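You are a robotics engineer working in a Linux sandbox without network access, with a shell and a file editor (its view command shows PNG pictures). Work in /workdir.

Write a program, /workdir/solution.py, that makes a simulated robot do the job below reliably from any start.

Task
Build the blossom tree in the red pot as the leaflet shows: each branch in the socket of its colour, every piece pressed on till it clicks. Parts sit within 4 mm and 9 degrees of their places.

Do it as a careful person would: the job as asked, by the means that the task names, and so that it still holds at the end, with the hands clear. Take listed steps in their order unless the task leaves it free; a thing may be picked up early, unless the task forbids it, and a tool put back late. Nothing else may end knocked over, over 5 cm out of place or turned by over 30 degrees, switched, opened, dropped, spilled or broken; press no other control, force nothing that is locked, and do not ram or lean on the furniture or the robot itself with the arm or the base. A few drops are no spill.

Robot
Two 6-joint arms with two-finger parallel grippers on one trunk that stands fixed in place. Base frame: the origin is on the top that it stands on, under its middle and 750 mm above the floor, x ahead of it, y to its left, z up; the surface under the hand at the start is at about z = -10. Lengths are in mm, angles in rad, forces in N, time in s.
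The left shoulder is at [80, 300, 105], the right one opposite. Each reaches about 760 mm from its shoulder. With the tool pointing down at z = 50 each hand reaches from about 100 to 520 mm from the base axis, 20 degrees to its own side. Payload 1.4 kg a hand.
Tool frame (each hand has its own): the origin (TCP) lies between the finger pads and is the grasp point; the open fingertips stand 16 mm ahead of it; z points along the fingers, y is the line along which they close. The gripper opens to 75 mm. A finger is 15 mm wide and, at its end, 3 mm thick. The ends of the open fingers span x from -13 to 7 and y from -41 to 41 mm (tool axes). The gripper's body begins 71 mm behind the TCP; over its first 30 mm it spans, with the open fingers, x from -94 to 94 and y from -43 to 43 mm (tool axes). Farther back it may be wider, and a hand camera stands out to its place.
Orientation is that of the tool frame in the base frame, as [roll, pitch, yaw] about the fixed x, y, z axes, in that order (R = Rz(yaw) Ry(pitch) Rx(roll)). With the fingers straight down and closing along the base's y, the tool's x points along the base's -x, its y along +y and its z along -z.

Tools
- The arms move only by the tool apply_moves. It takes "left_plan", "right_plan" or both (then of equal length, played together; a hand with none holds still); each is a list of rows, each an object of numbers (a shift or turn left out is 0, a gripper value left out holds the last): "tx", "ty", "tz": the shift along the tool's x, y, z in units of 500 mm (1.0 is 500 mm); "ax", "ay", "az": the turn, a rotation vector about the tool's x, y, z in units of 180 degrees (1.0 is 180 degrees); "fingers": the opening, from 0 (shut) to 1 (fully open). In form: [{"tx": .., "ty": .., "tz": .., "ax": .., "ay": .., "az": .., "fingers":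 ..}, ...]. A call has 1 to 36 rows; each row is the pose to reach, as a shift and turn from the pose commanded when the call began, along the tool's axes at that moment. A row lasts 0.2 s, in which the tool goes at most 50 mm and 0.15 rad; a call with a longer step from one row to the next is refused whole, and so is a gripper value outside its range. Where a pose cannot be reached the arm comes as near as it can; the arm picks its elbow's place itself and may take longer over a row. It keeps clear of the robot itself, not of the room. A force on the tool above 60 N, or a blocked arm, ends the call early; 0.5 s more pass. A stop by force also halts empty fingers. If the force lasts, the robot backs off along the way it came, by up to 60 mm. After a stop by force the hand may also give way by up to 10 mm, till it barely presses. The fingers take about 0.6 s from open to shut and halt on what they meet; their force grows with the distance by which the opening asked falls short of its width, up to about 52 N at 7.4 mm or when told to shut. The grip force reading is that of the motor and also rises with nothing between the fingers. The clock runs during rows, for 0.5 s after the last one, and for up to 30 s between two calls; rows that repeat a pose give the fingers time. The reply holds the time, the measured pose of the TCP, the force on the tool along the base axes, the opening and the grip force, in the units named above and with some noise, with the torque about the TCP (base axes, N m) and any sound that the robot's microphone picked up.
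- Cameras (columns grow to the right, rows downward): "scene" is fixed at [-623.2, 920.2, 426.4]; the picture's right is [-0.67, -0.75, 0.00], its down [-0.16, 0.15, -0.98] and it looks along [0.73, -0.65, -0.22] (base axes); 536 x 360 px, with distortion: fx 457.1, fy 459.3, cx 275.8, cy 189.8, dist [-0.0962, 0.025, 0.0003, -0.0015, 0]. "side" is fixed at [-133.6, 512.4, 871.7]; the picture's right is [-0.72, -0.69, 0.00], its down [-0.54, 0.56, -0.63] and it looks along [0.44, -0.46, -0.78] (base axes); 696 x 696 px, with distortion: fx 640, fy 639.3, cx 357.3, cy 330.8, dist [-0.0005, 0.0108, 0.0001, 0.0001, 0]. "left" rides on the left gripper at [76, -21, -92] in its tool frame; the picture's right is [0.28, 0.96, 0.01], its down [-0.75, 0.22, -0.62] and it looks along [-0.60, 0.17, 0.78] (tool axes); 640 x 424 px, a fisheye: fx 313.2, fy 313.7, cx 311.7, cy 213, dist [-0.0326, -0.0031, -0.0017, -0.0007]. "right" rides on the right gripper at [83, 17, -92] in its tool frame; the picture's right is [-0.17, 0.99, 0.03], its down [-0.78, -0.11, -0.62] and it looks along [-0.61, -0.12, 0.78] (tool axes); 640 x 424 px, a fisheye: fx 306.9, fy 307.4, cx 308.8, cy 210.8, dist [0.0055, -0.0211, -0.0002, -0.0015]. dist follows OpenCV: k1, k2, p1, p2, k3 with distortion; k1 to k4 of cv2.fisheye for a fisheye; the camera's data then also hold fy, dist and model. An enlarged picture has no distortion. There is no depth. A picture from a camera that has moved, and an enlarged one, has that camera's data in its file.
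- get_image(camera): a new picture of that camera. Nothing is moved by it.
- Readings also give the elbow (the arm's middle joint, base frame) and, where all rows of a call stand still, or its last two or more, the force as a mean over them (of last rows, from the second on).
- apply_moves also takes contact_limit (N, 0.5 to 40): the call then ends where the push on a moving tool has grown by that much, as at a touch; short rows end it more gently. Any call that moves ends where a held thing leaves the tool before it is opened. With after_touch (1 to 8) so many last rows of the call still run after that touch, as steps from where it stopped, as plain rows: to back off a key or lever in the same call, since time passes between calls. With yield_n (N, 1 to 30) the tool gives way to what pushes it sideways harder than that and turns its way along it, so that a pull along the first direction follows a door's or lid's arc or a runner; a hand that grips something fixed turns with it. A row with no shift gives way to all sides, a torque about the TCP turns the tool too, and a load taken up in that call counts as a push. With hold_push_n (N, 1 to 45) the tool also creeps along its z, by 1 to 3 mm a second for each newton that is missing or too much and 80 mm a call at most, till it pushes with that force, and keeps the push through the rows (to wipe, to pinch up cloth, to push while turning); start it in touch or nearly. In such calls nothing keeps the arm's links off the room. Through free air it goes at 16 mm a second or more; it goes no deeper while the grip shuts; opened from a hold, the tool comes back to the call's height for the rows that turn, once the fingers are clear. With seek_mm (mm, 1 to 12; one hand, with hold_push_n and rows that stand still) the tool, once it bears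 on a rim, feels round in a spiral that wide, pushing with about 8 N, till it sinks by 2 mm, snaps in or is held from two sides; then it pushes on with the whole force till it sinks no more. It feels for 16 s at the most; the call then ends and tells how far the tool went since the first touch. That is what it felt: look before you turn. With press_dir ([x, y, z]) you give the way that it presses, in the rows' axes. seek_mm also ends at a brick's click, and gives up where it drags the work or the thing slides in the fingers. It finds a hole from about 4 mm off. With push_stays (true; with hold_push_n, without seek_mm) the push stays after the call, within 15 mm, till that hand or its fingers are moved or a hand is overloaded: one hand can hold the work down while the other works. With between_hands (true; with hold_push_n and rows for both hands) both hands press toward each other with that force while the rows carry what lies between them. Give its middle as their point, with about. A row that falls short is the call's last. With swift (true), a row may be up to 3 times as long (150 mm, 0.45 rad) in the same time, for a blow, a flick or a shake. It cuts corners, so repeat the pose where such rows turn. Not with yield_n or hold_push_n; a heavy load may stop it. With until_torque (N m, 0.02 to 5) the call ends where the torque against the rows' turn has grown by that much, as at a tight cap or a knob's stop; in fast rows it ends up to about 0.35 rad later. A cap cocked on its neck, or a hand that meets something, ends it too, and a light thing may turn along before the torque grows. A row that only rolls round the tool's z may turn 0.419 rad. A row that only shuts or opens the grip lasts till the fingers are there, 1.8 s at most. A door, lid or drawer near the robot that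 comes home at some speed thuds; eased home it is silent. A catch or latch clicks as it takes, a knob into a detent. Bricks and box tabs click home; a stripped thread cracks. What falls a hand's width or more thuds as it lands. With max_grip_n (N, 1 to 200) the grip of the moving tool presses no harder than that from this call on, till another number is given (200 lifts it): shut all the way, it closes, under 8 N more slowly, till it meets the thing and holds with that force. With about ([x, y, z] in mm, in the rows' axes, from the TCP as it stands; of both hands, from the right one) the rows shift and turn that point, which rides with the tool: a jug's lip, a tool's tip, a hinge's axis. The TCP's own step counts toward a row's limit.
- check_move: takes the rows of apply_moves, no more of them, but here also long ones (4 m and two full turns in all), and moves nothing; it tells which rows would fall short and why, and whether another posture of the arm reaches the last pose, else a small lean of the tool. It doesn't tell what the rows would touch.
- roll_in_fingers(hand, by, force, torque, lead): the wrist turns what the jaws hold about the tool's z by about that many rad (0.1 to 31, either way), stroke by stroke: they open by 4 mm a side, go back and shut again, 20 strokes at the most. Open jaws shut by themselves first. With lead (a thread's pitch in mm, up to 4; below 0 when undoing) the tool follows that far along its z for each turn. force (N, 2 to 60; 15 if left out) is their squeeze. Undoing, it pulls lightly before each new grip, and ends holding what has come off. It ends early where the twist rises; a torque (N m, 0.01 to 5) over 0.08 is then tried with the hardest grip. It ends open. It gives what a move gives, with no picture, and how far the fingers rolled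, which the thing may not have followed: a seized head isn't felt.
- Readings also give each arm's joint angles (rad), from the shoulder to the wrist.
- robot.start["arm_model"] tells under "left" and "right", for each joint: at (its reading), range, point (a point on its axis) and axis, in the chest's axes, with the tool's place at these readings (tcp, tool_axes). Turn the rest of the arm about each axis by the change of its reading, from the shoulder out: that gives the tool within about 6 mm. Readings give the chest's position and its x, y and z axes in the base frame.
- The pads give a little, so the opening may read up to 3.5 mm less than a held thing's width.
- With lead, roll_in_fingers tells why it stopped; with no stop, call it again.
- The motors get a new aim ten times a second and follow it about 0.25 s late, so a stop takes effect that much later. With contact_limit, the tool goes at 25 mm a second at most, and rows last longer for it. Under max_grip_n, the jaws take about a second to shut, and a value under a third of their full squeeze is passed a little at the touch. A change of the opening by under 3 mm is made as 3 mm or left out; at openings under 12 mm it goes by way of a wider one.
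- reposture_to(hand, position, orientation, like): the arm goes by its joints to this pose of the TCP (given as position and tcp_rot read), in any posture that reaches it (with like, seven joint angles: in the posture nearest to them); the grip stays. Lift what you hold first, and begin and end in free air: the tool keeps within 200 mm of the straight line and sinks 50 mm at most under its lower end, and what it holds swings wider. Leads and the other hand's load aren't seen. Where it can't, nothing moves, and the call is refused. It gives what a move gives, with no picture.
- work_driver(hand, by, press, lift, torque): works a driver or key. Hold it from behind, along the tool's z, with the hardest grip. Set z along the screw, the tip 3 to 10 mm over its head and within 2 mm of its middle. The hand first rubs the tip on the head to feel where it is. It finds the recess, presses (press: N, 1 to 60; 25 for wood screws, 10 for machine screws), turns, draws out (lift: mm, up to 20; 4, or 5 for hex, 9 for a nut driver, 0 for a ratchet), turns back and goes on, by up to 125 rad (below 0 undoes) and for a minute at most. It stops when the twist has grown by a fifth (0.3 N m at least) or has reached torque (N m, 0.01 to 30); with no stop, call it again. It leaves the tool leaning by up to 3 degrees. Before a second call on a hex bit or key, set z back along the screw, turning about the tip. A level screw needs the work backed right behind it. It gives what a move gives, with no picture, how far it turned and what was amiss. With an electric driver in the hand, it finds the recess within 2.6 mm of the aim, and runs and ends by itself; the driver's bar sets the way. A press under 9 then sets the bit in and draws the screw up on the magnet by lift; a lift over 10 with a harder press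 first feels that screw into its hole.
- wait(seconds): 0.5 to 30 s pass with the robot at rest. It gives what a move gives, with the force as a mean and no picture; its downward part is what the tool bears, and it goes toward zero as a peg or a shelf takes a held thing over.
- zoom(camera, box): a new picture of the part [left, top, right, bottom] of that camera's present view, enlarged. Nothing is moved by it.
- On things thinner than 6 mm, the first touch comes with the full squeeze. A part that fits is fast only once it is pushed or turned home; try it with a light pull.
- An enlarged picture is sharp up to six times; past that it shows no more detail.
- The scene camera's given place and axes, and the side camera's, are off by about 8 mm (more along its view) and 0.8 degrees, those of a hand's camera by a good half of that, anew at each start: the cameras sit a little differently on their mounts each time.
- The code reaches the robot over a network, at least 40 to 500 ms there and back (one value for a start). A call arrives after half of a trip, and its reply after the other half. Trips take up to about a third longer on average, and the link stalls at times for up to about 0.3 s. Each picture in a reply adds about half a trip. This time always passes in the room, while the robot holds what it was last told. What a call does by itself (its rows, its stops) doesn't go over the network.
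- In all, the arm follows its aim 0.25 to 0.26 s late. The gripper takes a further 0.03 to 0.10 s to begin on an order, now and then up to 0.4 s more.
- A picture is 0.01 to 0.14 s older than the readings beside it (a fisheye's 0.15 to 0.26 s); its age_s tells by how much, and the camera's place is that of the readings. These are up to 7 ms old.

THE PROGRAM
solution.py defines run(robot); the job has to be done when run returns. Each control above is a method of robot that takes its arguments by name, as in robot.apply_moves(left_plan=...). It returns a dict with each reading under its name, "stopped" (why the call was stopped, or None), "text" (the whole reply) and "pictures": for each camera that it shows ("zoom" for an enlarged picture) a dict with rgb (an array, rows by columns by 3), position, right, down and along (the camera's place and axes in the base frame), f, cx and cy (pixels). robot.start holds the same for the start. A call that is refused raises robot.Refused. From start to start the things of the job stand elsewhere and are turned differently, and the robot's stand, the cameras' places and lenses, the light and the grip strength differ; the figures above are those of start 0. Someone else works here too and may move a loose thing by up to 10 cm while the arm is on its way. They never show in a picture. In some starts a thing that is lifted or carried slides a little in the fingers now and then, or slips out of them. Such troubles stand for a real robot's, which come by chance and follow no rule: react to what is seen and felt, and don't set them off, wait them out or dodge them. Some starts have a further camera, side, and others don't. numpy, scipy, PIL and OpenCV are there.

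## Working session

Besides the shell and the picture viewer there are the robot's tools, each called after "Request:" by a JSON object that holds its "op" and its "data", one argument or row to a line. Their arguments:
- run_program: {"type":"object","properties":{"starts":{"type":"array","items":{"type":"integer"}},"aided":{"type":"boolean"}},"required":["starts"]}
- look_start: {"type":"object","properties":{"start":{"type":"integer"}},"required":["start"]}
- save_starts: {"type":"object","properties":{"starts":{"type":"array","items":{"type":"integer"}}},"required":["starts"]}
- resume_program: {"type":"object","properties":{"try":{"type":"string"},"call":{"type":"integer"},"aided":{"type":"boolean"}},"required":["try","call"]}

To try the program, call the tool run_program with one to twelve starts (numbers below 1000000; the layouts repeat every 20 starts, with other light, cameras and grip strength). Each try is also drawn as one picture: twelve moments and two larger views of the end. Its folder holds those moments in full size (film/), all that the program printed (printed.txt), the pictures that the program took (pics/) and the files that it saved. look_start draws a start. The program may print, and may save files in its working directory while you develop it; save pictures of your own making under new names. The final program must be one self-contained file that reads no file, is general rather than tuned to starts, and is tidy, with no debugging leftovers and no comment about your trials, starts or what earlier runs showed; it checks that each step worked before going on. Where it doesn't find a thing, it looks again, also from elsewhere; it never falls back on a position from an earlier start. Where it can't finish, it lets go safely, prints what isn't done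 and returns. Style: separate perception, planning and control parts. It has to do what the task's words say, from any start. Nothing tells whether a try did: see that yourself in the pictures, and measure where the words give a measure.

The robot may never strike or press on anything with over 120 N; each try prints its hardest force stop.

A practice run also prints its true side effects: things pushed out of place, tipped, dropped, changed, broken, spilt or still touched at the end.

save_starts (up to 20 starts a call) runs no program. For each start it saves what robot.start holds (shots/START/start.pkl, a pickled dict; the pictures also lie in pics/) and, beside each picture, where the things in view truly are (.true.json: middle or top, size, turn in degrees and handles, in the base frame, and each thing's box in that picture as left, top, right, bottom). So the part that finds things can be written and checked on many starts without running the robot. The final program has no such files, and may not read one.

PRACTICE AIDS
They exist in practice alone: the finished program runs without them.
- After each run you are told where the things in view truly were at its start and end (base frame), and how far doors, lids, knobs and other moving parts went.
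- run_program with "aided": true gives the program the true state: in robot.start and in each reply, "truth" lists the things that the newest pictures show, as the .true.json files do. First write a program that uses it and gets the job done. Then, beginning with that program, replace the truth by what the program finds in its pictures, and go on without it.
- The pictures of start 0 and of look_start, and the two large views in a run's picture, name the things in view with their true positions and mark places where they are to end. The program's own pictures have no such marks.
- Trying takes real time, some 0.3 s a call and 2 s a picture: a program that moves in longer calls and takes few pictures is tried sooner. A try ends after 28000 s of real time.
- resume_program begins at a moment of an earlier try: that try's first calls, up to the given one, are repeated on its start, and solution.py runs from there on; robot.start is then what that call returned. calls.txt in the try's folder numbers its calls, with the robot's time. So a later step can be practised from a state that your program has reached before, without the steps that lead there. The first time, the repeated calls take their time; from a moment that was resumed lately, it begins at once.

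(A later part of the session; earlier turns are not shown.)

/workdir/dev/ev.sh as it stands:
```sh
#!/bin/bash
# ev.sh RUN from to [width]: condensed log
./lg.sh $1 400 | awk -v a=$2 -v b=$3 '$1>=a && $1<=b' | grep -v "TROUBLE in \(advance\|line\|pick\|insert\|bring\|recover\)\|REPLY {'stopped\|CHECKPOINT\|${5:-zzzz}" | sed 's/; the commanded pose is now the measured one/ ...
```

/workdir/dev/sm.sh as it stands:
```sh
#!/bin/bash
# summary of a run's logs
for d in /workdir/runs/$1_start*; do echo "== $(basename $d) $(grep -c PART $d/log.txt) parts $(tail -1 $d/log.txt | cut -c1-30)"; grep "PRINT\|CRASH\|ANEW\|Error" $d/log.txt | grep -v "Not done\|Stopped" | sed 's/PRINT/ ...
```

Request:
{"op": "run_program", "data": {
  "starts": [1,2,3,4,5,6,7,8,9,52,59,62],
  "aided": true
}}

```text
start 1: the program ran to its end; ended at 503 s after 222 calls; force stops 0; side effects: none; picture: runs/045_start1/film.png
truly, at the start (base frame, mm): tree trunk middle [419.0, 71.0, 82.0], turned -96.0 degrees; red banded branch middle [317.0, 362.0, 39.0], turned -68.0 degrees; blue banded branch middle [397.0, 221.0, 39.0], turned 59.0 degrees; white banded branch middle [411.0, 360.0, 39.0], turned -144.0 degrees; green banded branch middle [304.0, 238.0, 39.0], turned 132.0 degrees; yellow blossom middle [358.0, -258.0, 20.0], turned -97.0 degrees; yellow blossom middle [234.0, -361.0, 20.0], turned -104.0 degrees; yellow blossom middle [234.0, -314.0, 20.0], turned -82.0 degrees; yellow blossom middle [302.0, -423.0, 20.0], turned -78.0 degrees; green leaf sprig middle [345.0, -387.0, 20.0], turned -104.0 degrees; yellow blossom middle [300.0, -309.0, 20.0], turned -108.0 degrees; yellow blossom middle [250.0, -420.0, 20.0], turned -96.0 degrees; green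 leaf sprig middle [262.0, -236.0, 20.0], turned -106.0 degrees; yellow blossom middle [383.0, -212.0, 20.0], turned -82.0 degrees; yellow blossom middle [357.0, -321.0, 20.0], turned -111.0 degrees; green leaf sprig middle [309.0, -259.0, 20.0], turned -101.0 degrees
truly, at the end (base frame, mm): tree trunk middle [299.0, 33.0, 103.0], turned -99.0 degrees; red banded branch middle [317.0, 362.0, 39.0], turned -68.0 degrees; blue banded branch middle [273.0, 108.0, 111.0], turned -99.0 degrees; white banded branch middle [411.0, 360.0, 39.0], turned -144.0 degrees; green banded branch middle [301.0, 237.0, 38.0], turned 129.0 degrees; yellow blossom middle [358.0, -258.0, 20.0], turned -97.0 degrees; yellow blossom middle [234.0, -361.0, 20.0], turned -104.0 degrees; yellow blossom middle [234.0, -314.0, 20.0], turned -82.0 degrees; yellow blossom middle [302.0, -423.0, 20.0], turned -78.0 degrees; green leaf sprig middle [345.0, -387.0, 20.0], turned -104.0 degrees; yellow blossom middle [300.0, -309.0, 20.0], turned -108.0 degrees; yellow blossom middle [250.0, -420.0, 20.0], turned -96.0 degrees; green leaf sprig middle [262.0, -236.0, 20.0], turned -106.0 degrees; yellow blossom middle [383.0, -212.0, 20.0], turned -82.0 degrees; yellow blossom middle [357.0, -321.0, 20.0], turned -111.0 degrees; green leaf sprig middle [309.0, -259.0, 20.0], turned -101.0 degrees

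start 2: the program ran to its end; ended at 838 s after 329 calls; force stops 0; side effects: none; picture: runs/045_start2/film.png
truly, at the start (base frame, mm): tree trunk middle [390.0, 158.0, 73.0], turned -84.0 degrees; red banded branch middle [236.0, 427.0, 33.0], turned -56.0 degrees; blue banded branch middle [335.0, 304.0, 33.0], turned 71.0 degrees; white banded branch middle [322.0, 442.0, 33.0], turned -132.0 degrees; green banded branch middle [248.0, 302.0, 33.0], turned 144.0 degrees; yellow blossom middle [360.0, -236.0, 15.0], turned -92.0 degrees; yellow blossom middle [293.0, -287.0, 15.0], turned -82.0 degrees; yellow blossom middle [352.0, -168.0, 15.0], turned -71.0 degrees; yellow blossom middle [414.0, -216.0, 15.0], turned -100.0 degrees; green leaf sprig middle [378.0, -325.0, 15.0], turned -85.0 degrees; yellow blossom middle [302.0, -179.0, 15.0], turned -83.0 degrees; yellow blossom middle [304.0, -232.0, 15.0], turned -77.0 degrees; green leaf sprig middle [288.0, -129.0, 15.0], turned -77.0 degrees; yellow blossom middle [413.0, -169.0, 15.0], turned -91.0 degrees; yellow blossom middle [414.0, -296.0, 15.0], turned -73.0 degrees; green leaf sprig middle [300.0, -352.0, 15.0], turned -74.0 degrees
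truly, at the end (base frame, mm): tree trunk middle [276.0, 150.0, 93.0], turned -90.0 degrees; red banded branch middle [236.0, 84.0, 91.0], turned -92.0 degrees; blue banded branch middle [241.0, 215.0, 100.0], turned -90.0 degrees; white banded branch middle [322.0, 442.0, 33.0], turned -132.0 degrees; green banded branch middle [249.0, 299.0, 33.0], turned 144.0 degrees; yellow blossom middle [360.0, -236.0, 15.0], turned -92.0 degrees; yellow blossom middle [293.0, -287.0, 15.0], turned -82.0 degrees; yellow blossom middle [352.0, -168.0, 15.0], turned -71.0 degrees; yellow blossom middle [414.0, -216.0, 15.0], turned -100.0 degrees; green leaf sprig middle [378.0, -325.0, 15.0], turned -85.0 degrees; yellow blossom middle [302.0, -179.0, 15.0], turned -83.0 degrees; yellow blossom middle [304.0, -232.0, 15.0], turned -77.0 degrees; green leaf sprig middle [288.0, -129.0, 15.0], turned -77.0 degrees; yellow blossom middle [413.0, -169.0, 15.0], turned -91.0 degrees; yellow blossom middle [414.0, -296.0, 15.0], turned -73.0 degrees; green leaf sprig middle [300.0, -352.0, 15.0], turned -74.0 degrees

start 3: the program ran to its end; ended at 269 s after 113 calls; force stops 0; side effects: none; picture: runs/045_start3/film.png
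truly, at the start (base frame, mm): tree trunk middle [403.0, 156.0, 78.0], turned -85.0 degrees; red banded branch middle [253.0, 427.0, 37.0], turned -57.0 degrees; blue banded branch middle [352.0, 302.0, 37.0], turned 70.0 degrees; white banded branch middle [341.0, 441.0, 37.0], turned -133.0 degrees; green banded branch middle [263.0, 302.0, 37.0], turned 143.0 degrees; yellow blossom middle [299.0, -133.0, 19.0], turned -85.0 degrees; yellow blossom middle [424.0, -170.0, 19.0], turned -76.0 degrees; yellow blossom middle [363.0, -187.0, 19.0], turned -93.0 degrees; yellow blossom middle [373.0, -352.0, 19.0], turned -76.0 degrees; green leaf sprig middle [344.0, -122.0, 19.0], turned -95.0 degrees; yellow blossom middle [313.0, -177.0, 19.0], turned -94.0 degrees; yellow blossom middle [362.0, -242.0, 19.0], turned -96.0 degrees; green leaf sprig middle [303.0, -338.0, 19.0], turned -92.0 degrees; yellow blossom middle [393.0, -134.0, 19.0], turned -74.0 degrees; yellow blossom middle [416.0, -303.0, 19.0], turned -101.0 degrees; green leaf sprig middle [313.0, -233.0, 19.0], turned -81.0 degrees
truly, at the end (base frame, mm): tree trunk middle [422.0, 243.0, 32.0], turned -29.0 degrees; red banded branch middle [253.0, 427.0, 37.0], turned -57.0 degrees; blue banded branch middle [352.0, 302.0, 37.0], turned 70.0 degrees; white banded branch middle [341.0, 441.0, 37.0], turned -133.0 degrees; green banded branch middle [263.0, 302.0, 37.0], turned 143.0 degrees; yellow blossom middle [299.0, -133.0, 19.0], turned -85.0 degrees; yellow blossom middle [424.0, -170.0, 19.0], turned -76.0 degrees; yellow blossom middle [363.0, -187.0, 19.0], turned -93.0 degrees; yellow blossom middle [373.0, -352.0, 19.0], turned -76.0 degrees; green leaf sprig middle [344.0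, -122.0, 19.0], turned -95.0 degrees; yellow blossom middle [313.0, -177.0, 19.0], turned -94.0 degrees; yellow blossom middle [362.0, -242.0, 19.0], turned -96.0 degrees; green leaf sprig middle [303.0, -338.0, 19.0], turned -92.0 degrees; yellow blossom middle [393.0, -134.0, 19.0], turned -74.0 degrees; yellow blossom middle [416.0, -303.0, 19.0], turned -101.0 degrees; green leaf sprig middle [313.0, -233.0, 19.0], turned -81.0 degrees

start 4: the program ran to its end; ended at 286 s after 115 calls; force stops 0; side effects: none; picture: runs/045_start4/film.png
truly, at the start (base frame, mm): tree trunk middle [394.0, 94.0, 78.0], turned -93.0 degrees; red banded branch middle [283.0, 383.0, 37.0], turned -65.0 degrees; blue banded branch middle [363.0, 246.0, 37.0], turned 62.0 degrees; white banded branch middle [371.0, 385.0, 37.0], turned -141.0 degrees; green banded branch middle [275.0, 258.0, 37.0], turned 135.0 degrees; yellow blossom middle [261.0, -168.0, 19.0], turned -104.0 degrees; yellow blossom middle [245.0, -283.0, 19.0], turned -93.0 degrees; yellow blossom middle [295.0, -339.0, 19.0], turned -93.0 degrees; yellow blossom middle [300.0, -387.0, 19.0], turned -87.0 degrees; green leaf sprig middle [228.0, -396.0, 19.0], turned -103.0 degrees; yellow blossom middle [367.0, -226.0, 19.0], turned -76.0 degrees; yellow blossom middle [352.0, -282.0, 19.0], turned -93.0 degrees; green leaf sprig middle [257.0, -238.0, 19.0], turned -88.0 degrees; yellow blossom middle [302.0, -296.0, 19.0], turned -91.0 degrees; yellow blossom middle [335.0, -355.0, 19.0], turned -82.0 degrees; green leaf sprig middle [249.0, -328.0, 19.0], turned -82.0 degrees
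truly, at the end (base frame, mm): tree trunk middle [272.0, 96.0, 68.0], turned -32.0 degrees; red banded branch middle [283.0, 383.0, 37.0], turned -65.0 degrees; blue banded branch middle [363.0, 246.0, 37.0], turned 62.0 degrees; white banded branch middle [371.0, 385.0, 37.0], turned -141.0 degrees; green banded branch middle [275.0, 258.0, 37.0], turned 135.0 degrees; yellow blossom middle [261.0, -168.0, 19.0], turned -104.0 degrees; yellow blossom middle [245.0, -283.0, 19.0], turned -93.0 degrees; yellow blossom middle [295.0, -339.0, 19.0], turned -93.0 degrees; yellow blossom middle [300.0, -387.0, 19.0], turned -87.0 degrees; green leaf sprig middle [228.0, -396.0, 19.0], turned -103.0 degrees; yellow blossom middle [367.0, -226.0, 19.0], turned -76.0 degrees; yellow blossom middle [352.0, -282.0, 19.0], turned -93.0 degrees; green leaf sprig middle [257.0, -238.0, 19.0], turned -88.0 degrees; yellow blossom middle [302.0, -296.0, 19.0], turned -91.0 degrees; yellow blossom middle [335.0, -355.0, 19.0], turned -82.0 degrees; green leaf sprig middle [249.0, -328.0, 19.0], turned -82.0 degrees

start 5: the program ran to its end; ended at 828 s after 358 calls; force stops 0; side effects: none; picture: runs/045_start5/film.png
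truly, at the start (base frame, mm): tree trunk middle [344.0, 76.0, 78.0], turned -92.0 degrees; red banded branch middle [220.0, 358.0, 34.0], turned -64.0 degrees; blue banded branch middle [312.0, 224.0, 34.0], turned 63.0 degrees; white banded branch middle [316.0, 363.0, 34.0], turned -140.0 degrees; green banded branch middle [217.0, 234.0, 34.0], turned 136.0 degrees; yellow blossom middle [215.0, -177.0, 14.0], turned -107.0 degrees; yellow blossom middle [186.0, -374.0, 14.0], turned -85.0 degrees; yellow blossom middle [211.0, -311.0, 14.0], turned -88.0 degrees; yellow blossom middle [276.0, -419.0, 14.0], turned -76.0 degrees; green leaf sprig middle [295.0, -345.0, 14.0], turned -101.0 degrees; yellow blossom middle [270.0, -191.0, 14.0], turned -85.0 degrees; yellow blossom middle [243.0, -385.0, 14.0], turned -90.0 degrees; green leaf sprig middle [268.0, -300.0, 14.0], turned -98.0 degrees; yellow blossom middle [333.0, -194.0, 14.0], turned -90.0 degrees; yellow blossom middle [208.0, -417.0, 14.0], turned -81.0 degrees; green leaf sprig middle [208.0, -255.0, 14.0], turned -96.0 degrees
truly, at the end (base frame, mm): tree trunk middle [207.0, 73.0, 100.0], turned -103.0 degrees; red banded branch middle [149.0, 11.0, 98.0], turned -104.0 degrees; blue banded branch middle [185.0, 151.0, 108.0], turned -103.0 degrees; white banded branch middle [246.0, 12.0, 124.0], turned -104.0 degrees; green banded branch middle [265.0, 109.0, 135.0], turned -103.0 degrees; yellow blossom middle [215.0, -177.0, 14.0], turned -107.0 degrees; yellow blossom middle [186.0, -374.0, 14.0], turned -85.0 degrees; yellow blossom middle [211.0, -311.0, 14.0], turned -88.0 degrees; yellow blossom middle [276.0, -419.0, 14.0], turned -76.0 degrees; green leaf sprig middle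 [295.0, -345.0, 14.0], turned -101.0 degrees; yellow blossom middle [270.0, -191.0, 14.0], turned -85.0 degrees; yellow blossom middle [243.0, -385.0, 14.0], turned -90.0 degrees; green leaf sprig middle [126.0, 28.0, 123.0], turned 55.0 degrees; yellow blossom middle [333.0, -194.0, 14.0], turned -90.0 degrees; yellow blossom middle [208.0, -417.0, 14.0], turned -81.0 degrees; green leaf sprig middle [208.0, -255.0, 14.0], turned -96.0 degrees

start 6: the program ran to its end; ended at 775 s after 306 calls; force stops 0; side effects: none; picture: runs/045_start6/film.png
truly, at the start (base frame, mm): tree trunk middle [402.0, 22.0, 86.0], turned -103.0 degrees; red banded branch middle [339.0, 324.0, 42.0], turned -75.0 degrees; blue banded branch middle [402.0, 173.0, 42.0], turned 52.0 degrees; white banded branch middle [434.0, 309.0, 41.0], turned -151.0 degrees; green banded branch middle [310.0, 202.0, 41.0], turned 125.0 degrees; yellow blossom middle [181.0, -340.0, 22.0], turned -114.0 degrees; yellow blossom middle [181.0, -390.0, 22.0], turned -84.0 degrees; yellow blossom middle [270.0, -281.0, 22.0], turned -90.0 degrees; yellow blossom middle [224.0, -437.0, 22.0], turned -110.0 degrees; green leaf sprig middle [282.0, -360.0, 22.0], turned -122.0 degrees; yellow blossom middle [210.0, -261.0, 22.0], turned -96.0 degrees; yellow blossom middle [152.0, -445.0, 22.0], turned -102.0 degrees; green leaf sprig middle [242.0, -328.0, 22.0], turned -99.0 degrees; yellow blossom middle [333.0, -233.0, 22.0], turned -123.0 degrees; yellow blossom middle [281.0, -416.0, 22.0], turned -118.0 degrees; green leaf sprig middle [262.0, -233.0, 22.0], turned -106.0 degrees
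truly, at the end (base frame, mm): tree trunk middle [272.0, 37.0, 108.0], turned -111.0 degrees; red banded branch middle [205.0, -15.0, 106.0], turned -112.0 degrees; blue banded branch middle [261.0, 118.0, 116.0], turned -111.0 degrees; white banded branch middle [434.0, 309.0, 41.0], turned -151.0 degrees; green banded branch middle [228.0, -106.0, 14.0], turned -110.0 degrees; yellow blossom middle [181.0, -340.0, 22.0], turned -114.0 degrees; yellow blossom middle [181.0, -390.0, 22.0], turned -84.0 degrees; yellow blossom middle [270.0, -281.0, 22.0], turned -90.0 degrees; yellow blossom middle [224.0, -437.0, 22.0], turned -110.0 degrees; green leaf sprig middle [282.0, -360.0, 22.0], turned -122.0 degrees; yellow blossom middle [210.0, -261.0, 22.0], turned -96.0 degrees; yellow blossom middle [152.0, -445.0, 22.0], turned -102.0 degrees; green leaf sprig middle [242.0, -328.0, 22.0], turned -99.0 degrees; yellow blossom middle [333.0, -233.0, 22.0], turned -123.0 degrees; yellow blossom middle [281.0, -416.0, 22.0], turned -118.0 degrees; green leaf sprig middle [262.0, -233.0, 22.0], turned -106.0 degrees

start 7: the program ran to its end; ended at 909 s after 384 calls; force stops 1, the hardest at 60 N; side effects: none; picture: runs/045_start7/film.png
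truly, at the start (base frame, mm): tree trunk middle [417.0, 42.0, 88.0], turned -101.0 degrees; red banded branch middle [338.0, 340.0, 42.0], turned -73.0 degrees; blue banded branch middle [409.0, 192.0, 42.0], turned 54.0 degrees; white banded branch middle [436.0, 329.0, 42.0], turned -149.0 degrees; green banded branch middle [315.0, 218.0, 42.0], turned 127.0 degrees; yellow blossom middle [235.0, -190.0, 22.0], turned -100.0 degrees; yellow blossom middle [213.0, -370.0, 22.0], turned -113.0 degrees; yellow blossom middle [271.0, -266.0, 22.0], turned -108.0 degrees; yellow blossom middle [347.0, -266.0, 22.0], turned -88.0 degrees; green leaf sprig middle [285.0, -215.0, 22.0], turned -93.0 degrees; yellow blossom middle [219.0, -265.0, 22.0], turned -96.0 degrees; yellow blossom middle [345.0, -326.0, 22.0], turned -93.0 degrees; green leaf sprig middle [258.0, -443.0, 22.0], turned -104.0 degrees; yellow blossom middle [341.0, -215.0, 22.0], turned -116.0 degrees; yellow blossom middle [198.0, -315.0, 22.0], turned -92.0 degrees; green leaf sprig middle [308.0, -375.0, 22.0], turned -98.0 degrees
truly, at the end (base frame, mm): tree trunk middle [283.0, 39.0, 110.0], turned -101.0 degrees; red banded branch middle [226.0, -26.0, 108.0], turned -101.0 degrees; blue banded branch middle [257.0, 118.0, 118.0], turned -101.0 degrees; white banded branch middle [325.0, -21.0, 135.0], turned -102.0 degrees; green banded branch middle [340.0, 79.0, 145.0], turned -101.0 degrees; yellow blossom middle [235.0, -190.0, 22.0], turned -100.0 degrees; yellow blossom middle [213.0, -370.0, 22.0], turned -113.0 degrees; yellow blossom middle [271.0, -266.0, 22.0], turned -108.0 degrees; yellow blossom middle [347.0, -266.0, 22.0], turned -88.0 degrees; green leaf sprig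 middle [202.0, -9.0, 134.0], turned -19.0 degrees; yellow blossom middle [219.0, -265.0, 22.0], turned -96.0 degrees; yellow blossom middle [345.0, -326.0, 22.0], turned -93.0 degrees; green leaf sprig middle [258.0, -443.0, 22.0], turned -104.0 degrees; yellow blossom middle [341.0, -215.0, 22.0], turned -116.0 degrees; yellow blossom middle [198.0, -315.0, 22.0], turned -92.0 degrees; green leaf sprig middle [239.0, 51.0, 55.0], turned 29.0 degrees

start 8: the program ran to its end; ended at 527 s after 213 calls; force stops 0; side effects: none; picture: runs/045_start8/film.png
truly, at the start (base frame, mm): tree trunk middle [378.0, 207.0, 76.0], turned -78.0 degrees; red banded branch middle [196.0, 457.0, 35.0], turned -50.0 degrees; blue banded branch middle [309.0, 346.0, 35.0], turned 77.0 degrees; white banded branch middle [280.0, 482.0, 35.0], turned -126.0 degrees; green banded branch middle [221.0, 334.0, 35.0], turned 150.0 degrees; yellow blossom middle [341.0, -196.0, 17.0], turned -81.0 degrees; yellow blossom middle [347.0, -256.0, 17.0], turned -75.0 degrees; yellow blossom middle [374.0, -135.0, 17.0], turned -78.0 degrees; yellow blossom middle [406.0, -301.0, 17.0], turned -64.0 degrees; green leaf sprig middle [447.0, -180.0, 17.0], turned -88.0 degrees; yellow blossom middle [396.0, -191.0, 17.0], turned -88.0 degrees; yellow blossom middle [361.0, -304.0, 17.0], turned -74.0 degrees; green leaf sprig middle [333.0, -148.0, 17.0], turned -84.0 degrees; yellow blossom middle [425.0, -64.0, 17.0], turned -78.0 degrees; yellow blossom middle [448.0, -242.0, 17.0], turned -85.0 degrees; green leaf sprig middle [310.0, -104.0, 17.0], turned -85.0 degrees
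truly, at the end (base frame, mm): tree trunk middle [267.0, 155.0, 95.0], turned -90.0 degrees; red banded branch middle [196.0, 457.0, 35.0], turned -50.0 degrees; blue banded branch middle [231.0, 220.0, 103.0], turned -90.0 degrees; white banded branch middle [280.0, 482.0, 35.0], turned -126.0 degrees; green banded branch middle [222.0, 332.0, 33.0], turned 150.0 degrees; yellow blossom middle [341.0, -196.0, 17.0], turned -81.0 degrees; yellow blossom middle [347.0, -256.0, 17.0], turned -75.0 degrees; yellow blossom middle [374.0, -135.0, 17.0], turned -78.0 degrees; yellow blossom middle [406.0, -301.0, 17.0], turned -64.0 degrees; green leaf sprig middle [447.0, -180.0, 17.0], turned -88.0 degrees; yellow blossom middle [396.0, -191.0, 17.0], turned -88.0 degrees; yellow blossom middle [361.0, -304.0, 17.0], turned -74.0 degrees; green leaf sprig middle [333.0, -148.0, 17.0], turned -84.0 degrees; yellow blossom middle [425.0, -64.0, 17.0], turned -78.0 degrees; yellow blossom middle [448.0, -242.0, 17.0], turned -85.0 degrees; green leaf sprig middle [310.0, -104.0, 17.0], turned -85.0 degrees

start 9: the program ran to its end; ended at 921 s after 376 calls; force stops 0; side effects: none; picture: runs/045_start9/film.png
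truly, at the start (base frame, mm): tree trunk middle [396.0, 165.0, 74.0], turned -86.0 degrees; red banded branch middle [246.0, 436.0, 32.0], turned -58.0 degrees; blue banded branch middle [346.0, 311.0, 32.0], turned 69.0 degrees; white banded branch middle [335.0, 450.0, 32.0], turned -134.0 degrees; green banded branch middle [255.0, 311.0, 32.0], turned 142.0 degrees; yellow blossom middle [299.0, -111.0, 14.0], turned -75.0 degrees; yellow blossom middle [408.0, -168.0, 14.0], turned -77.0 degrees; yellow blossom middle [353.0, -175.0, 14.0], turned -77.0 degrees; yellow blossom middle [380.0, -317.0, 14.0], turned -94.0 degrees; green leaf sprig middle [310.0, -224.0, 14.0], turned -76.0 degrees; yellow blossom middle [361.0, -226.0, 14.0], turned -102.0 degrees; yellow blossom middle [301.0, -345.0, 14.0], turned -84.0 degrees; green leaf sprig middle [313.0, -154.0, 14.0], turned -67.0 degrees; yellow blossom middle [337.0, -284.0, 14.0], turned -93.0 degrees; yellow blossom middle [403.0, -279.0, 14.0], turned -87.0 degrees; green leaf sprig middle [294.0, -289.0, 14.0], turned -95.0 degrees
truly, at the end (base frame, mm): tree trunk middle [303.0, 145.0, 94.0], turned -86.0 degrees; red banded branch middle [268.0, 73.0, 92.0], turned -86.0 degrees; blue banded branch middle [261.0, 209.0, 102.0], turned -86.0 degrees; white banded branch middle [355.0, 101.0, 117.0], turned -86.0 degrees; green banded branch middle [345.0, 194.0, 127.0], turned -86.0 degrees; yellow blossom middle [299.0, -111.0, 14.0], turned -75.0 degrees; yellow blossom middle [408.0, -168.0, 14.0], turned -77.0 degrees; yellow blossom middle [353.0, -175.0, 14.0], turned -77.0 degrees; yellow blossom middle [380.0, -317.0, 14.0], turned -94.0 degrees; green leaf sprig middle [310.0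, -224.0, 14.0], turned -76.0 degrees; yellow blossom middle [361.0, -226.0, 14.0], turned -102.0 degrees; yellow blossom middle [292.0, 62.0, 128.0], turned -3.0 degrees; green leaf sprig middle [313.0, -154.0, 14.0], turned -67.0 degrees; yellow blossom middle [337.0, -284.0, 14.0], turned -93.0 degrees; yellow blossom middle [403.0, -279.0, 14.0], turned -87.0 degrees; green leaf sprig middle [243.0, 82.0, 116.0], turned -2.0 degrees

start 52: the program ran to its end; ended at 1657 s after 752 calls; force stops 0; side effects: none; picture: runs/045_start52/film.png
truly, at the start (base frame, mm): tree trunk middle [385.0, 192.0, 74.0], turned -81.0 degrees; red banded branch middle [211.0, 447.0, 31.0], turned -53.0 degrees; blue banded branch middle [324.0, 332.0, 31.0], turned 74.0 degrees; white banded branch middle [302.0, 469.0, 31.0], turned -129.0 degrees; green banded branch middle [231.0, 324.0, 30.0], turned 147.0 degrees; yellow blossom middle [433.0, -140.0, 11.0], turned -94.0 degrees; yellow blossom middle [389.0, -192.0, 11.0], turned -84.0 degrees; yellow blossom middle [321.0, -203.0, 11.0], turned -76.0 degrees; yellow blossom middle [419.0, -75.0, 11.0], turned -93.0 degrees; green leaf sprig middle [382.0, -236.0, 11.0], turned -86.0 degrees; yellow blossom middle [310.0, -155.0, 11.0], turned -81.0 degrees; yellow blossom middle [325.0, -317.0, 11.0], turned -84.0 degrees; green leaf sprig middle [319.0, -266.0, 11.0], turned -68.0 degrees; yellow blossom middle [375.0, -143.0, 11.0], turned -82.0 degrees; yellow blossom middle [433.0, -260.0, 11.0], turned -88.0 degrees; green leaf sprig middle [401.0, -301.0, 11.0], turned -76.0 degrees
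truly, at the end (base frame, mm): tree trunk middle [260.0, 141.0, 95.0], turned -93.0 degrees; red banded branch middle [214.0, 73.0, 93.0], turned -94.0 degrees; blue banded branch middle [226.0, 212.0, 103.0], turned -93.0 degrees; white banded branch middle [307.0, 89.0, 118.0], turned -95.0 degrees; green banded branch middle [310.0, 185.0, 128.0], turned -93.0 degrees; yellow blossom middle [343.0, 213.0, 159.0], turned -89.0 degrees; yellow blossom middle [327.0, 107.0, 155.0], turned -85.0 degrees; yellow blossom middle [237.0, 58.0, 129.0], turned -13.0 degrees; yellow blossom middle [293.0, 206.0, 165.0], turned 1.0 degrees; green leaf sprig middle [328.0, 165.0, 153.0], turned -29.0 degrees; yellow blossom middle [187.0, 28.0, 123.0], turned -85.0 degrees; yellow blossom middle [249.0, 165.0, 176.0], turned -44.0 degrees; green leaf sprig middle [190.0, 86.0, 117.0], turned 17.0 degrees; yellow blossom middle [340.0, 56.0, 149.0], turned -10.0 degrees; yellow blossom middle [202.0, 202.0, 139.0], turned -61.0 degrees; green leaf sprig middle [288.0, 69.0, 143.0], turned -13.0 degrees

start 59: the program ran to its end; ended at 2789 s after 1006 calls; force stops 1, the hardest at 95 N; side effects: none; picture: runs/045_start59/film.png
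truly, at the start (base frame, mm): tree trunk middle [418.0, 78.0, 72.0], turned -101.0 degrees; red banded branch middle [349.0, 380.0, 32.0], turned -73.0 degrees; blue banded branch middle [409.0, 233.0, 32.0], turned 54.0 degrees; white banded branch middle [436.0, 369.0, 31.0], turned -149.0 degrees; green banded branch middle [324.0, 257.0, 31.0], turned 127.0 degrees; yellow blossom middle [248.0, -174.0, 14.0], turned -102.0 degrees; yellow blossom middle [199.0, -331.0, 14.0], turned -114.0 degrees; yellow blossom middle [336.0, -292.0, 14.0], turned -101.0 degrees; yellow blossom middle [240.0, -396.0, 14.0], turned -108.0 degrees; green leaf sprig middle [272.0, -295.0, 14.0], turned -104.0 degrees; yellow blossom middle [290.0, -193.0, 14.0], turned -111.0 degrees; yellow blossom middle [188.0, -374.0, 14.0], turned -110.0 degrees; green leaf sprig middle [288.0, -245.0, 14.0], turned -109.0 degrees; yellow blossom middle [337.0, -202.0, 14.0], turned -114.0 degrees; yellow blossom middle [331.0, -245.0, 14.0], turned -101.0 degrees; green leaf sprig middle [237.0, -224.0, 14.0], turned -115.0 degrees
truly, at the end (base frame, mm): tree trunk middle [288.0, 50.0, 92.0], turned -92.0 degrees; red banded branch middle [245.0, -15.0, 90.0], turned -94.0 degrees; blue banded branch middle [255.0, 117.0, 99.0], turned -92.0 degrees; white banded branch middle [333.0, 2.0, 114.0], turned -94.0 degrees; green banded branch middle [334.0, 93.0, 123.0], turned -92.0 degrees; yellow blossom middle [364.0, -28.0, 143.0], turned -35.0 degrees; yellow blossom middle [220.0, -57.0, 119.0], turned 19.0 degrees; yellow blossom middle [351.0, 19.0, 148.0], turned 22.0 degrees; yellow blossom middle [232.0, 107.0, 134.0], turned -61.0 degrees; green leaf sprig middle [222.0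, -3.0, 113.0], turned -85.0 degrees; yellow blossom middle [365.0, 120.0, 152.0], turned -103.0 degrees; yellow blossom middle [267.0, -28.0, 124.0], turned 21.0 degrees; green leaf sprig middle [352.0, 74.0, 147.0], turned -103.0 degrees; yellow blossom middle [279.0, 27.0, 158.0], turned -69.0 degrees; yellow blossom middle [318.0, 112.0, 158.0], turned -134.0 degrees; green leaf sprig middle [278.0, 128.0, 122.0], turned -44.0 degrees

start 62: the program ran to its end; ended at 2650 s after 1078 calls; force stops 0; side effects: none; picture: runs/045_start62/film.png
truly, at the start (base frame, mm): tree trunk middle [390.0, 158.0, 73.0], turned -84.0 degrees; red banded branch middle [236.0, 427.0, 33.0], turned -56.0 degrees; blue banded branch middle [335.0, 304.0, 33.0], turned 71.0 degrees; white banded branch middle [322.0, 442.0, 33.0], turned -132.0 degrees; green banded branch middle [248.0, 302.0, 33.0], turned 144.0 degrees; yellow blossom middle [360.0, -236.0, 15.0], turned -92.0 degrees; yellow blossom middle [293.0, -287.0, 15.0], turned -82.0 degrees; yellow blossom middle [352.0, -168.0, 15.0], turned -71.0 degrees; yellow blossom middle [414.0, -216.0, 15.0], turned -100.0 degrees; green leaf sprig middle [378.0, -325.0, 15.0], turned -85.0 degrees; yellow blossom middle [302.0, -179.0, 15.0], turned -83.0 degrees; yellow blossom middle [304.0, -232.0, 15.0], turned -77.0 degrees; green leaf sprig middle [288.0, -129.0, 15.0], turned -77.0 degrees; yellow blossom middle [413.0, -169.0, 15.0], turned -91.0 degrees; yellow blossom middle [414.0, -296.0, 15.0], turned -73.0 degrees; green leaf sprig middle [300.0, -352.0, 15.0], turned -74.0 degrees
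truly, at the end (base frame, mm): tree trunk middle [273.0, 155.0, 93.0], turned -83.0 degrees; red banded branch middle [242.0, 85.0, 91.0], turned -84.0 degrees; blue banded branch middle [230.0, 215.0, 100.0], turned -83.0 degrees; white banded branch middle [325.0, 116.0, 115.0], turned -83.0 degrees; green banded branch middle [311.0, 204.0, 124.0], turned -83.0 degrees; yellow blossom middle [361.0, 92.0, 144.0], turned 2.0 degrees; yellow blossom middle [265.0, 75.0, 125.0], turned 0.0 degrees; yellow blossom middle [293.0, 221.0, 159.0], turned -7.0 degrees; yellow blossom middle [259.0, 176.0, 170.0], turned -31.0 degrees; green leaf sprig middle [312.0, 94.0, 138.0], turned -29.0 degrees; yellow blossom middle [340.0, 136.0, 149.0], turned 1.0 degrees; yellow blossom middle [224.0, 39.0, 120.0], turned -3.0 degrees; green leaf sprig middle [251.0, 230.0, 123.0], turned -128.0 degrees; yellow blossom middle [338.0, 236.0, 153.0], turned -63.0 degrees; yellow blossom middle [268.0, 131.0, 159.0], turned 11.0 degrees; green leaf sprig middle [217.0, 92.0, 114.0], turned -3.0 degrees
```

```bash
cd /workdir/dev; ./sm.sh 045 130 9
```

```text
== 045_start1 2 parts [222 503s 719] end
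121  blue: the held thing left the tool (injected)
== 045_start2 3 parts [329 838s 1099] end
167  red: the held thing left the tool (injected)
204  red: the red did not stay as it was put
225  red: there is too little room to grip the red
250  red: the red did not stay as it was put
== 045_start3 1 parts [113 269s 371] end
92  trunk: the held thing left the tool (injected)
110  trunk: there is no way to set the trunk down anew
112  trunk: there is no way to set the trunk down anew
112  trunk: there is no way to set the trunk down anew
112  trunk: there is no way to set the trunk down anew
112  trunk: there is no way to set the trunk down anew
112  trunk: there is no way to set the trunk down anew
== 045_start4 1 parts [115 286s 379] end
94  trunk: the held thing left the tool (injected)
112  trunk: there is no way to set the trunk down anew
114  trunk: there is no way to set the trunk down anew
114  trunk: there is no way to set the trunk down anew
114  trunk: there is no way to set the trunk down anew
114  trunk: there is no way to set the trunk down anew
114  trunk: there is no way to set the trunk down anew
== 045_start5 6 parts [358 828s 1064] end
274  sprig on the red (right): the held thing left the tool (injected)
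== 045_start52 19 parts [752 1657s 1892] end
292  blossom on the red (left): the blossom is not where it was
385  blossom on the blue (left): the blossom is not where it was
401  blossom on the blue (left): there is too little room to grip the blossom
687  blossom on the trunk (left): the blossom did not stay as it was put
705  blossom on the trunk (left): there is too little room to grip the blossom
== 045_start59 19 parts [1006 2789s 2901] end
107 ANEW aim [-0.83  0.2   0.28  1.13 -0.17  0.65] at [-0.84  0.08  0.17  0.98 -0.22  0.66]
108  trunk: the arm fell short
109 ANEW aim [-0.84  0.08  0.17  0.98 -0.22  0.66] at [-0.84  0.1   0.19  0.99 -0.21  0.65]
110  trunk: stopped in row 1 (left hand): the force on the tool passed its limit at 95 N (the readings are from after the stop); t
526  blossom on the blue (tip): the blossom is not where it was
637  blossom on the white (left): the blossom is not where it was
654  blossom on the white (left): there is too little room to grip the blossom
== 045_start6 4 parts [306 775s 940] end
160  red: the red cannot be placed as it is held
226  green: the held thing left the tool (injected)
266  green: the green did not stay as it was put
305  green: there is no way to set the green down anew
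305  green: there is no way to set the green down anew
305  green: there is no way to set the green down anew
305  green: there is no way to set the green down anew
305  green: there is no way to set the green down anew
305  green: there is no way to set the green down anew
== 045_start62 19 parts [1078 2650s 2979] end
117  blue: the blue cannot be placed as it is held
141  blue: the blue cannot be placed as it is held
165  blue: the blue cannot be placed as it is held
168 ANEW aim [-0.13  0.14  0.39  1.2   0.37 -1.84] at [-0.12  0.12  0.21  1.39  0.36 -1.84]
169  blue: stopped in row 4 (left hand): the held thing left the tool; the commanded pose is now the measured one
179  blue: the blue cannot be placed as it is held
204  blue: the blue cannot be placed as it is held
880  blossom on the green (left): the blossom is not where it was
== 045_start7 6 parts [384 909s 1077] end
189 ANEW aim [-1.12  0.38  0.15  1.12  0.13  0.02] at [-1.13  0.24  0.03  1.08  0.34  0.08]
190  red: stopped in row 11 (left hand): the force on the tool passed its limit at 60 N (the readings are from after the stop); th
286  sprig on the red (right): the held thing left the tool (injected)
== 045_start8 2 parts [213 527s 709] end
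123  blue: the held thing left the tool (injected)
== 045_start9 7 parts [376 921s 1135] end
334  blossom on the red (left): the held thing left the tool (injected)
```

```bash
cd /workdir/dev; cat lg.sh; ./ev.sh 045_start59 92 118 210 "see\|locate"; sed -n 105,111p ../runs/045_start59/calls.txt | cut -c1-250
```

```text
#!/bin/bash
sed 's/ tcp[^]]*]//; s/ s=.*//; s/  */ /g; s/\[ /[/g; s/ branch//g; s/^\[\([0-9]*\) [^]]*\]/\1/; s/:0\./:/g' /workdir/runs/$1/log.txt | cut -c1-${2:-130}
92 bring DONE off[-0. -0.8 29.9 -0.2 -0.4 -0. ] False local[37.3 -1.3 89.9 -155.9 -1.9 91.8]
94 watch off[-2.2 -1.4 30.5 -0.3 0.4 -0.2]
95 line e[0.9 -0.6 2. ] l F[-1 -1 0] op14.4 g57 off[1.3 -0.7 24.7 -0.1 -0.2 0.2]
97 watch off[0.8 -0.3 24.7 0.1 0.1 0.1]
98 line e[0.8 -0.1 -0.1] l F[2 -1 2] op14.4 g58 off[1.2 0.1 21.6 0.1 -0.2 -0. ]
99 line e[0.4 -0.3 0.8] l F[0 -1 0] op14.4 g57 off[0.8 -0.5 22.6 -0.1 -0.2 0. ]
100 line e[-1. 0.7 0. ] l F[0 -1 0] op14.4 g57 off[-1. 0.6 21.7 -0. 0. -0.1]
101 line e[-1.2 0.5 -1.9] l F[-3 4 -2] op14.4 g57 off[-1.9 0.7 19.8 0.2 0.4 -0.1]
102 feel_down l F[-1 -1 -1] op14.4 g57 off[1.9 -0.8 12.9 0.1 -0.1 -0.1]
103 line e[1.7 -0.8 1.8] l F[1 -2 2] op14.4 g57 off[2.1 -0.8 2.3 0. -0.2 -0.2]
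103 press l [280. 41. 136. 178. 24. 91.] d [-2.2 3.6 -84.3] (10, 0.15) st [-0. 0.19 0.18 0.24 0.07 -0. ]
104 push [0. 0. 11.] 14.4 off[1.2 0.8 -0.1 0.1 -0.2 -0.2] tip [-0.9 1.4 -2.4] [0.1 0. 0. ] oth 1.2
105 push [-1. -2. 17.] 14.4 off[-0.1 2.4 -1.2 0.5 0.1 -0.2] tip [-1.8 2.6 -3.5] [0.4 0.3 0. ] oth 1.1
106 push [-1. -1. 21.] 14.4 off[-2.6 5.1 -6.2 1.3 0.8 -0.2] tip [-3.2 4.1 -8.6] [1.3 1. -0.1] oth 0.8
107 REPLY {'left hand out of reach, approached as far as the arm can': 'row 8 (row 8: the arm would meet the other arm; short by 9.0 mm and 0.035 rad)', 'heard': 'snap'}
107 ANEW aim [-0.83 0.2 0.28 1.13 -0.17 0.65] at [-0.84 0.08 0.17 0.98 -0.22 0.66]
108 PRINT trunk: the arm fell short
108 ease 2.27
108 turn_tree [278.68 39.72 36.6 -0.03 0.17 -0.5 ]
109 ANEW aim [-0.84 0.08 0.17 0.98 -0.22 0.66] at [-0.84 0.1 0.19 0.99 -0.21 0.65]
110 TROUBLE in grip stopped in row 1 (left hand): the force tool passed its limit at 95 N (the readings are from after the stop)
110 TROUBLE in release stopped in row 1 (left hand): the force tool passed its limit at 95 N (the readings are from after the stop)
110 PRINT trunk: stopped in row 1 (left hand): the force tool passed its limit at 95 N (the readings are from after the stop)
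111 REPLY {'stops so far': '1, the hardest at 95 N'}
111 line e[-0.5 -0.7 0.5] l F[1 -2 0] op31.5 g0 off[0. 0. 0. -0. 0. -0.]
112 REPLY {'stops so far': '1, the hardest at 95 N'}
113 REPLY {'stops so far': '1, the hardest at 95 N'}
114 PART 1 blue
115 REPLY {'stops so far': '1, the hardest at 95 N'}
116 REPLY {'stops so far': '1, the hardest at 95 N'}
118 REPLY {'stops so far': '1, the hardest at 95 N'}
118 line e[0.2 0.4 0.2] l F[0 -1 0] op17.4 g0 
105 274.7 s apply_moves
106 279.0 s apply_moves
107 281.7 s apply_moves
108 313.6 s apply_moves
109 314.9 s reposture_to
110 317.3 s apply_moves
111 323.5 s apply_moves
```

```bash
cd /workdir/dev; ./ev.sh 045_start7 176 196 190 "see\|locate"
```

```text
176 watch off[0.6 0.1 1.3 -0.4 -0.3 0. ]
176 release DONE off[0.6 0.1 1.3 -0.4 -0.3 0. ] False local[-16.4 -28.7 40.9 -0.4 -0.3 -119.7]
178 choose_press 56 left None
180 line e[-0. -0.9 2.1] l F[0 0 0] op0.0 g40 off[0.6 0.1 1.3 -0.4 -0.3 0. ]
181 watch off[0.7 0.1 1.4 -0.5 -0.3 0. ]
182 line e[0.2 -1.2 -0.3] l F[0 1 0] op0.0 g39 off[0.7 0.1 1.4 -0.5 -0.3 0. ]
183 line e[-0.5 0.6 -0.3] l F[0 2 -2] op0.0 g40 off[0.7 0.1 1.4 -0.5 -0.3 0. ]
184 line e[-0.2 -0.1 -0.2] l F[-2 1 -1] op0.0 g40 off[0.7 0.1 1.4 -0.5 -0.3 0. ]
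185 line e[1. -0.8 2.9] l F[1 -4 3] op0.0 g40 off[0.7 0.1 1.4 -0.5 -0.3 0. ]
185 press l [251. 2. 120. 161. 15. 115.] d [-4.1 3.9 -3.8] (10, 0.15) st [-0. 0.23 0.19 0.07 -0.31 -0.09]
186 push [-1. -1. 13.] 0.0 off[0.7 0.1 1.4 -0.5 -0.3 0. ] tip [-1.6 -0.4 -1.7] [-0.4 0.4 0. ] oth 1.3
187 push [-2. 1. 19.] 0.0 off[0.7 0.1 1.4 -0.5 -0.3 0. ] tip [-2.1 0. -2.6] [-0.3 0.6 0. ] oth 1.5
188 push [0. 2. 25.] 0.0 off[0.7 0.1 1.4 -0.5 -0.3 0. ] tip [-4. 1.3 -8.1] [0.7 1.4 -0. ] oth 1.4
189 ANEW aim [-1.12 0.38 0.15 1.12 0.13 0.02] at [-1.13 0.24 0.03 1.08 0.34 0.08]
190 TROUBLE in push_home stopped in row 11 (left hand): the force tool passed its limit at 60 N (the readings are from after the stop)
190 PRINT red: stopped in row 11 (left hand): the force tool passed its limit at 60 N (the readings are from after the stop)
191 REPLY {'stops so far': '1, the hardest at 60 N'}
191 line e[-0.9 0.2 -0.6] l F[1 0 -1] op0.0 g0 off[0.7 0.1 1.4 -0.5 -0.3 0. ]
191 path left 30 None 0.4s
191 path left 20 None 0.6s
191 path left 14.0 3 0.2s
192 REPLY {'stops so far': '1, the hardest at 60 N'}
193 REPLY {'stops so far': '1, the hardest at 60 N'}
194 PART 3 green
195 REPLY {'stops so far': '1, the hardest at 60 N'}
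196 REPLY {'stops so far': '1, the hardest at 60 N'}
```

```bash
cd /workdir/runs; grep -h "out of reach, appr" */log.txt | sed 's/.*as far as the arm can//' | cut -c1-230 | sort | uniq | shuf -n 14 --random-source=/bin/ls; grep -h "out of reach, appr" */log.txt | wc -l; grep -l "out of reach, appr" 04[345]*/log.txt
```

```text
': 'row 4 (row 4: the arm would meet the other arm; short by 7.0 mm and 0.0 rad)'}
': 'row 5 (row 5: the arm would meet the other arm; short by 5.0 mm and 0.017 rad)'}
': 'row 1 (row 1: joint 4 at its end (1 is at the shoulder); short by 11.0 mm and 0.0 rad)'}
': 'row 1 (row 1: joint 4 at its end (1 is at the shoulder); short by 12.0 mm and 0.0 rad)'}
': 'row 8 (row 8: the arm would meet the other arm; short by 30.0 mm and 0.122 rad)'}
': 'row 8 (row 8: the arm would meet the other arm; short by 9.0 mm and 0.035 rad)', 'heard': 'snap'}
': 'row 5 (row 5: joint 4 at its end (1 is at the shoulder); short by 6.0 mm and 0.0 rad)'}
': "row 15 (row 15: the arm can't take that pose from this posture; short by 5.0 mm and 0.035 rad)"}
': 'row 5 (row 5: the arm would meet the other arm; short by 9.0 mm and 0.035 rad)', 'heard': 'snap'}
': 'row 1 (row 1: the arm would meet the other arm; short by 9.0 mm and 0.0 rad)'}
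': 'row 2 (row 2: joint 4 at its end (1 is at the shoulder); short by 7.0 mm and 0.0 rad)'}
': 'row 2 (row 2: the arm would meet the other arm; short by 12.0 mm and 0.0 rad)'}
': 'row 4 (row 4: joint 4 at its end (1 is at the shoulder); short by 3.0 mm and 0.0 rad)'}
': "row 11 (row 11: the arm can't take that pose from this posture; short by 15.0 mm and 0.087 rad)"}
24
043_start42/log.txt
043_start44/log.txt
043_start51/log.txt
045_start59/log.txt
```

```bash
cd /workdir/dev; ./ev.sh 045_start62 108 230 150 "line\|locate\|path\|see [0-9]\|watch\|push\|press\|feel" | head -60
```

```text
108 release DONE off[0.3 0.3 0.4 0.2 -0.1 0.4] True local[0.3 0.3 0.4 0.2 -0.1 0.4]
108 PART 1 blue
111 see True [317. 350. 14. -0. 1. -82.] lean 1
113 see True [317. 351. 14. -0. 1. -82.] lean 1
115 grip l F[0 0 1] op8.4 g54 
117 see True [315. 351. 36. 2. 1. -79.] lean 2
117 pick DONE False local[-50.6 0.3 30.4 -178.7 9.3 -3.1]
117 turn_seat left 0.00
117 PRINT blue: the blue cannot be placed as it is held
118 turn_seat left 0.83
119 bring DONE off[0.8 -0.8 23.9 0.1 0.3 0.3] False local[-50.6 0.3 30.4 -178.7 9.3 -3.1]
126 insert DONE off[-0.1 0.3 0.6 -0.1 -0.1 0. ] False local[-50.3 0.6 30.1 -178.8 9.3 -3.4]
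127 grip l F[1 0 1] op17.4 g0 off[-0.1 0.3 0.6 -0.1 -0.1 0. ]
129 see True [317. 350. 16. -2. 5. -82.] lean 5
129 release DONE off[0.7 -0.2 2. -1.7 4. 0. ] False local[316.9 349.8 15.8 -1.8 4.7 -82.1]
135 see True [317. 350. 16. -2. 5. -82.] lean 5
137 see True [317. 350. 16. -2. 5. -82.] lean 5
139 grip l F[1 -1 1] op8.4 g56 
141 see True [317. 351. 38. 4. 3. -81.] lean 4
141 pick DONE False local[-49.5 -3.5 35.4 -174.6 17.1 -0.6]
141 turn_seat left 0.00
141 PRINT blue: the blue cannot be placed as it is held
142 turn_seat left 0.79
143 bring DONE off[0.9 -0.1 26.1 0.4 0.4 -0.2] False local[-49.5 -3.5 35.4 -174.6 17.1 -0.6]
150 insert DONE off[0.5 0.8 1.3 -0.1 -0.2 -0. ] False local[-49.7 -2.6 35.4 -175.5 17.1 -0.7]
151 grip l F[1 0 2] op17.4 g0 off[0.5 0.8 1.3 -0.1 -0.2 -0. ]
153 see True [316. 350. 16. -2. 5. -82.] lean 5
153 release DONE off[0.8 -1. 2.4 -1.6 4.2 -0.1] False local[316.2 349.6 16.2 -1.7 4.9 -82.2]
159 see True [317. 350. 16. -2. 5. -82.] lean 5
161 see True [317. 350. 16. -2. 5. -82.] lean 5
163 grip l F[3 -1 1] op8.4 g56 
165 see True [315. 350. 18. 3. -5. -82.] lean 5
165 pick DONE False local[-46.3 -3. 39.9 -175. 25. 0.2]
165 turn_seat left 0.00
165 PRINT blue: the blue cannot be placed as it is held
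167 turn_seat left 0.70
168 ANEW aim [-0.13 0.14 0.39 1.2 0.37 -1.84] at [-0.12 0.12 0.21 1.39 0.36 -1.84]
169 PRINT blue: stopped in row 4 (left hand): the held thing left the tool
171 see True [316. 350. 16. -4. 5. -82.] lean 6
173 see True [317. 350. 16. -4. 5. -82.] lean 6
175 see True [317. 350. 16. -4. 5. -82.] lean 6
177 grip l F[0 0 0] op8.4 g56 
179 see True [314. 350. 36. 3. 1. -81.] lean 3
179 pick DONE False local[-52.3 -2.5 30.6 -173.7 13. -1.1]
179 turn_seat left 0.00
179 PRINT blue: the blue cannot be placed as it is held
180 turn_seat left 0.81
181 bring DONE off[0.1 0.2 26. 0.2 -0. -0.1] False local[-52.3 -2.5 30.6 -173.7 13. -1.1]
188 insert DONE off[0.2 0. 1. -0.2 0. -0.1] False local[-52.4 -2.5 30.7 -173.5 13. -1.2]
189 grip l F[0 0 -1] op17.4 g0 off[0.2 0. 1. -0.2 0. -0.1]
191 see True [316. 350. 16. -3. 5. -82.] lean 6
191 release DONE off[0.6 -0.9 2.3 -2.6 4.1 -0.2] False local[316.3 349.8 16.1 -2.7 4.8 -82.3]
197 see True [317. 350. 16. -3. 5. -82.] lean 6
199 see True [317. 350. 16. -3. 5. -82.] lean 5
202 grip l F[0 0 0] op8.4 g56 
204 see True [316. 350. 38. 2. 3. -81.] lean 4
204 pick DONE False local[-51.9 -2.7 30.7 -175.4 11.9 -1. ]
204 turn_seat left 0.00
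204 PRINT blue: the blue cannot be placed as it is held
205 turn_seat left 0.82
```

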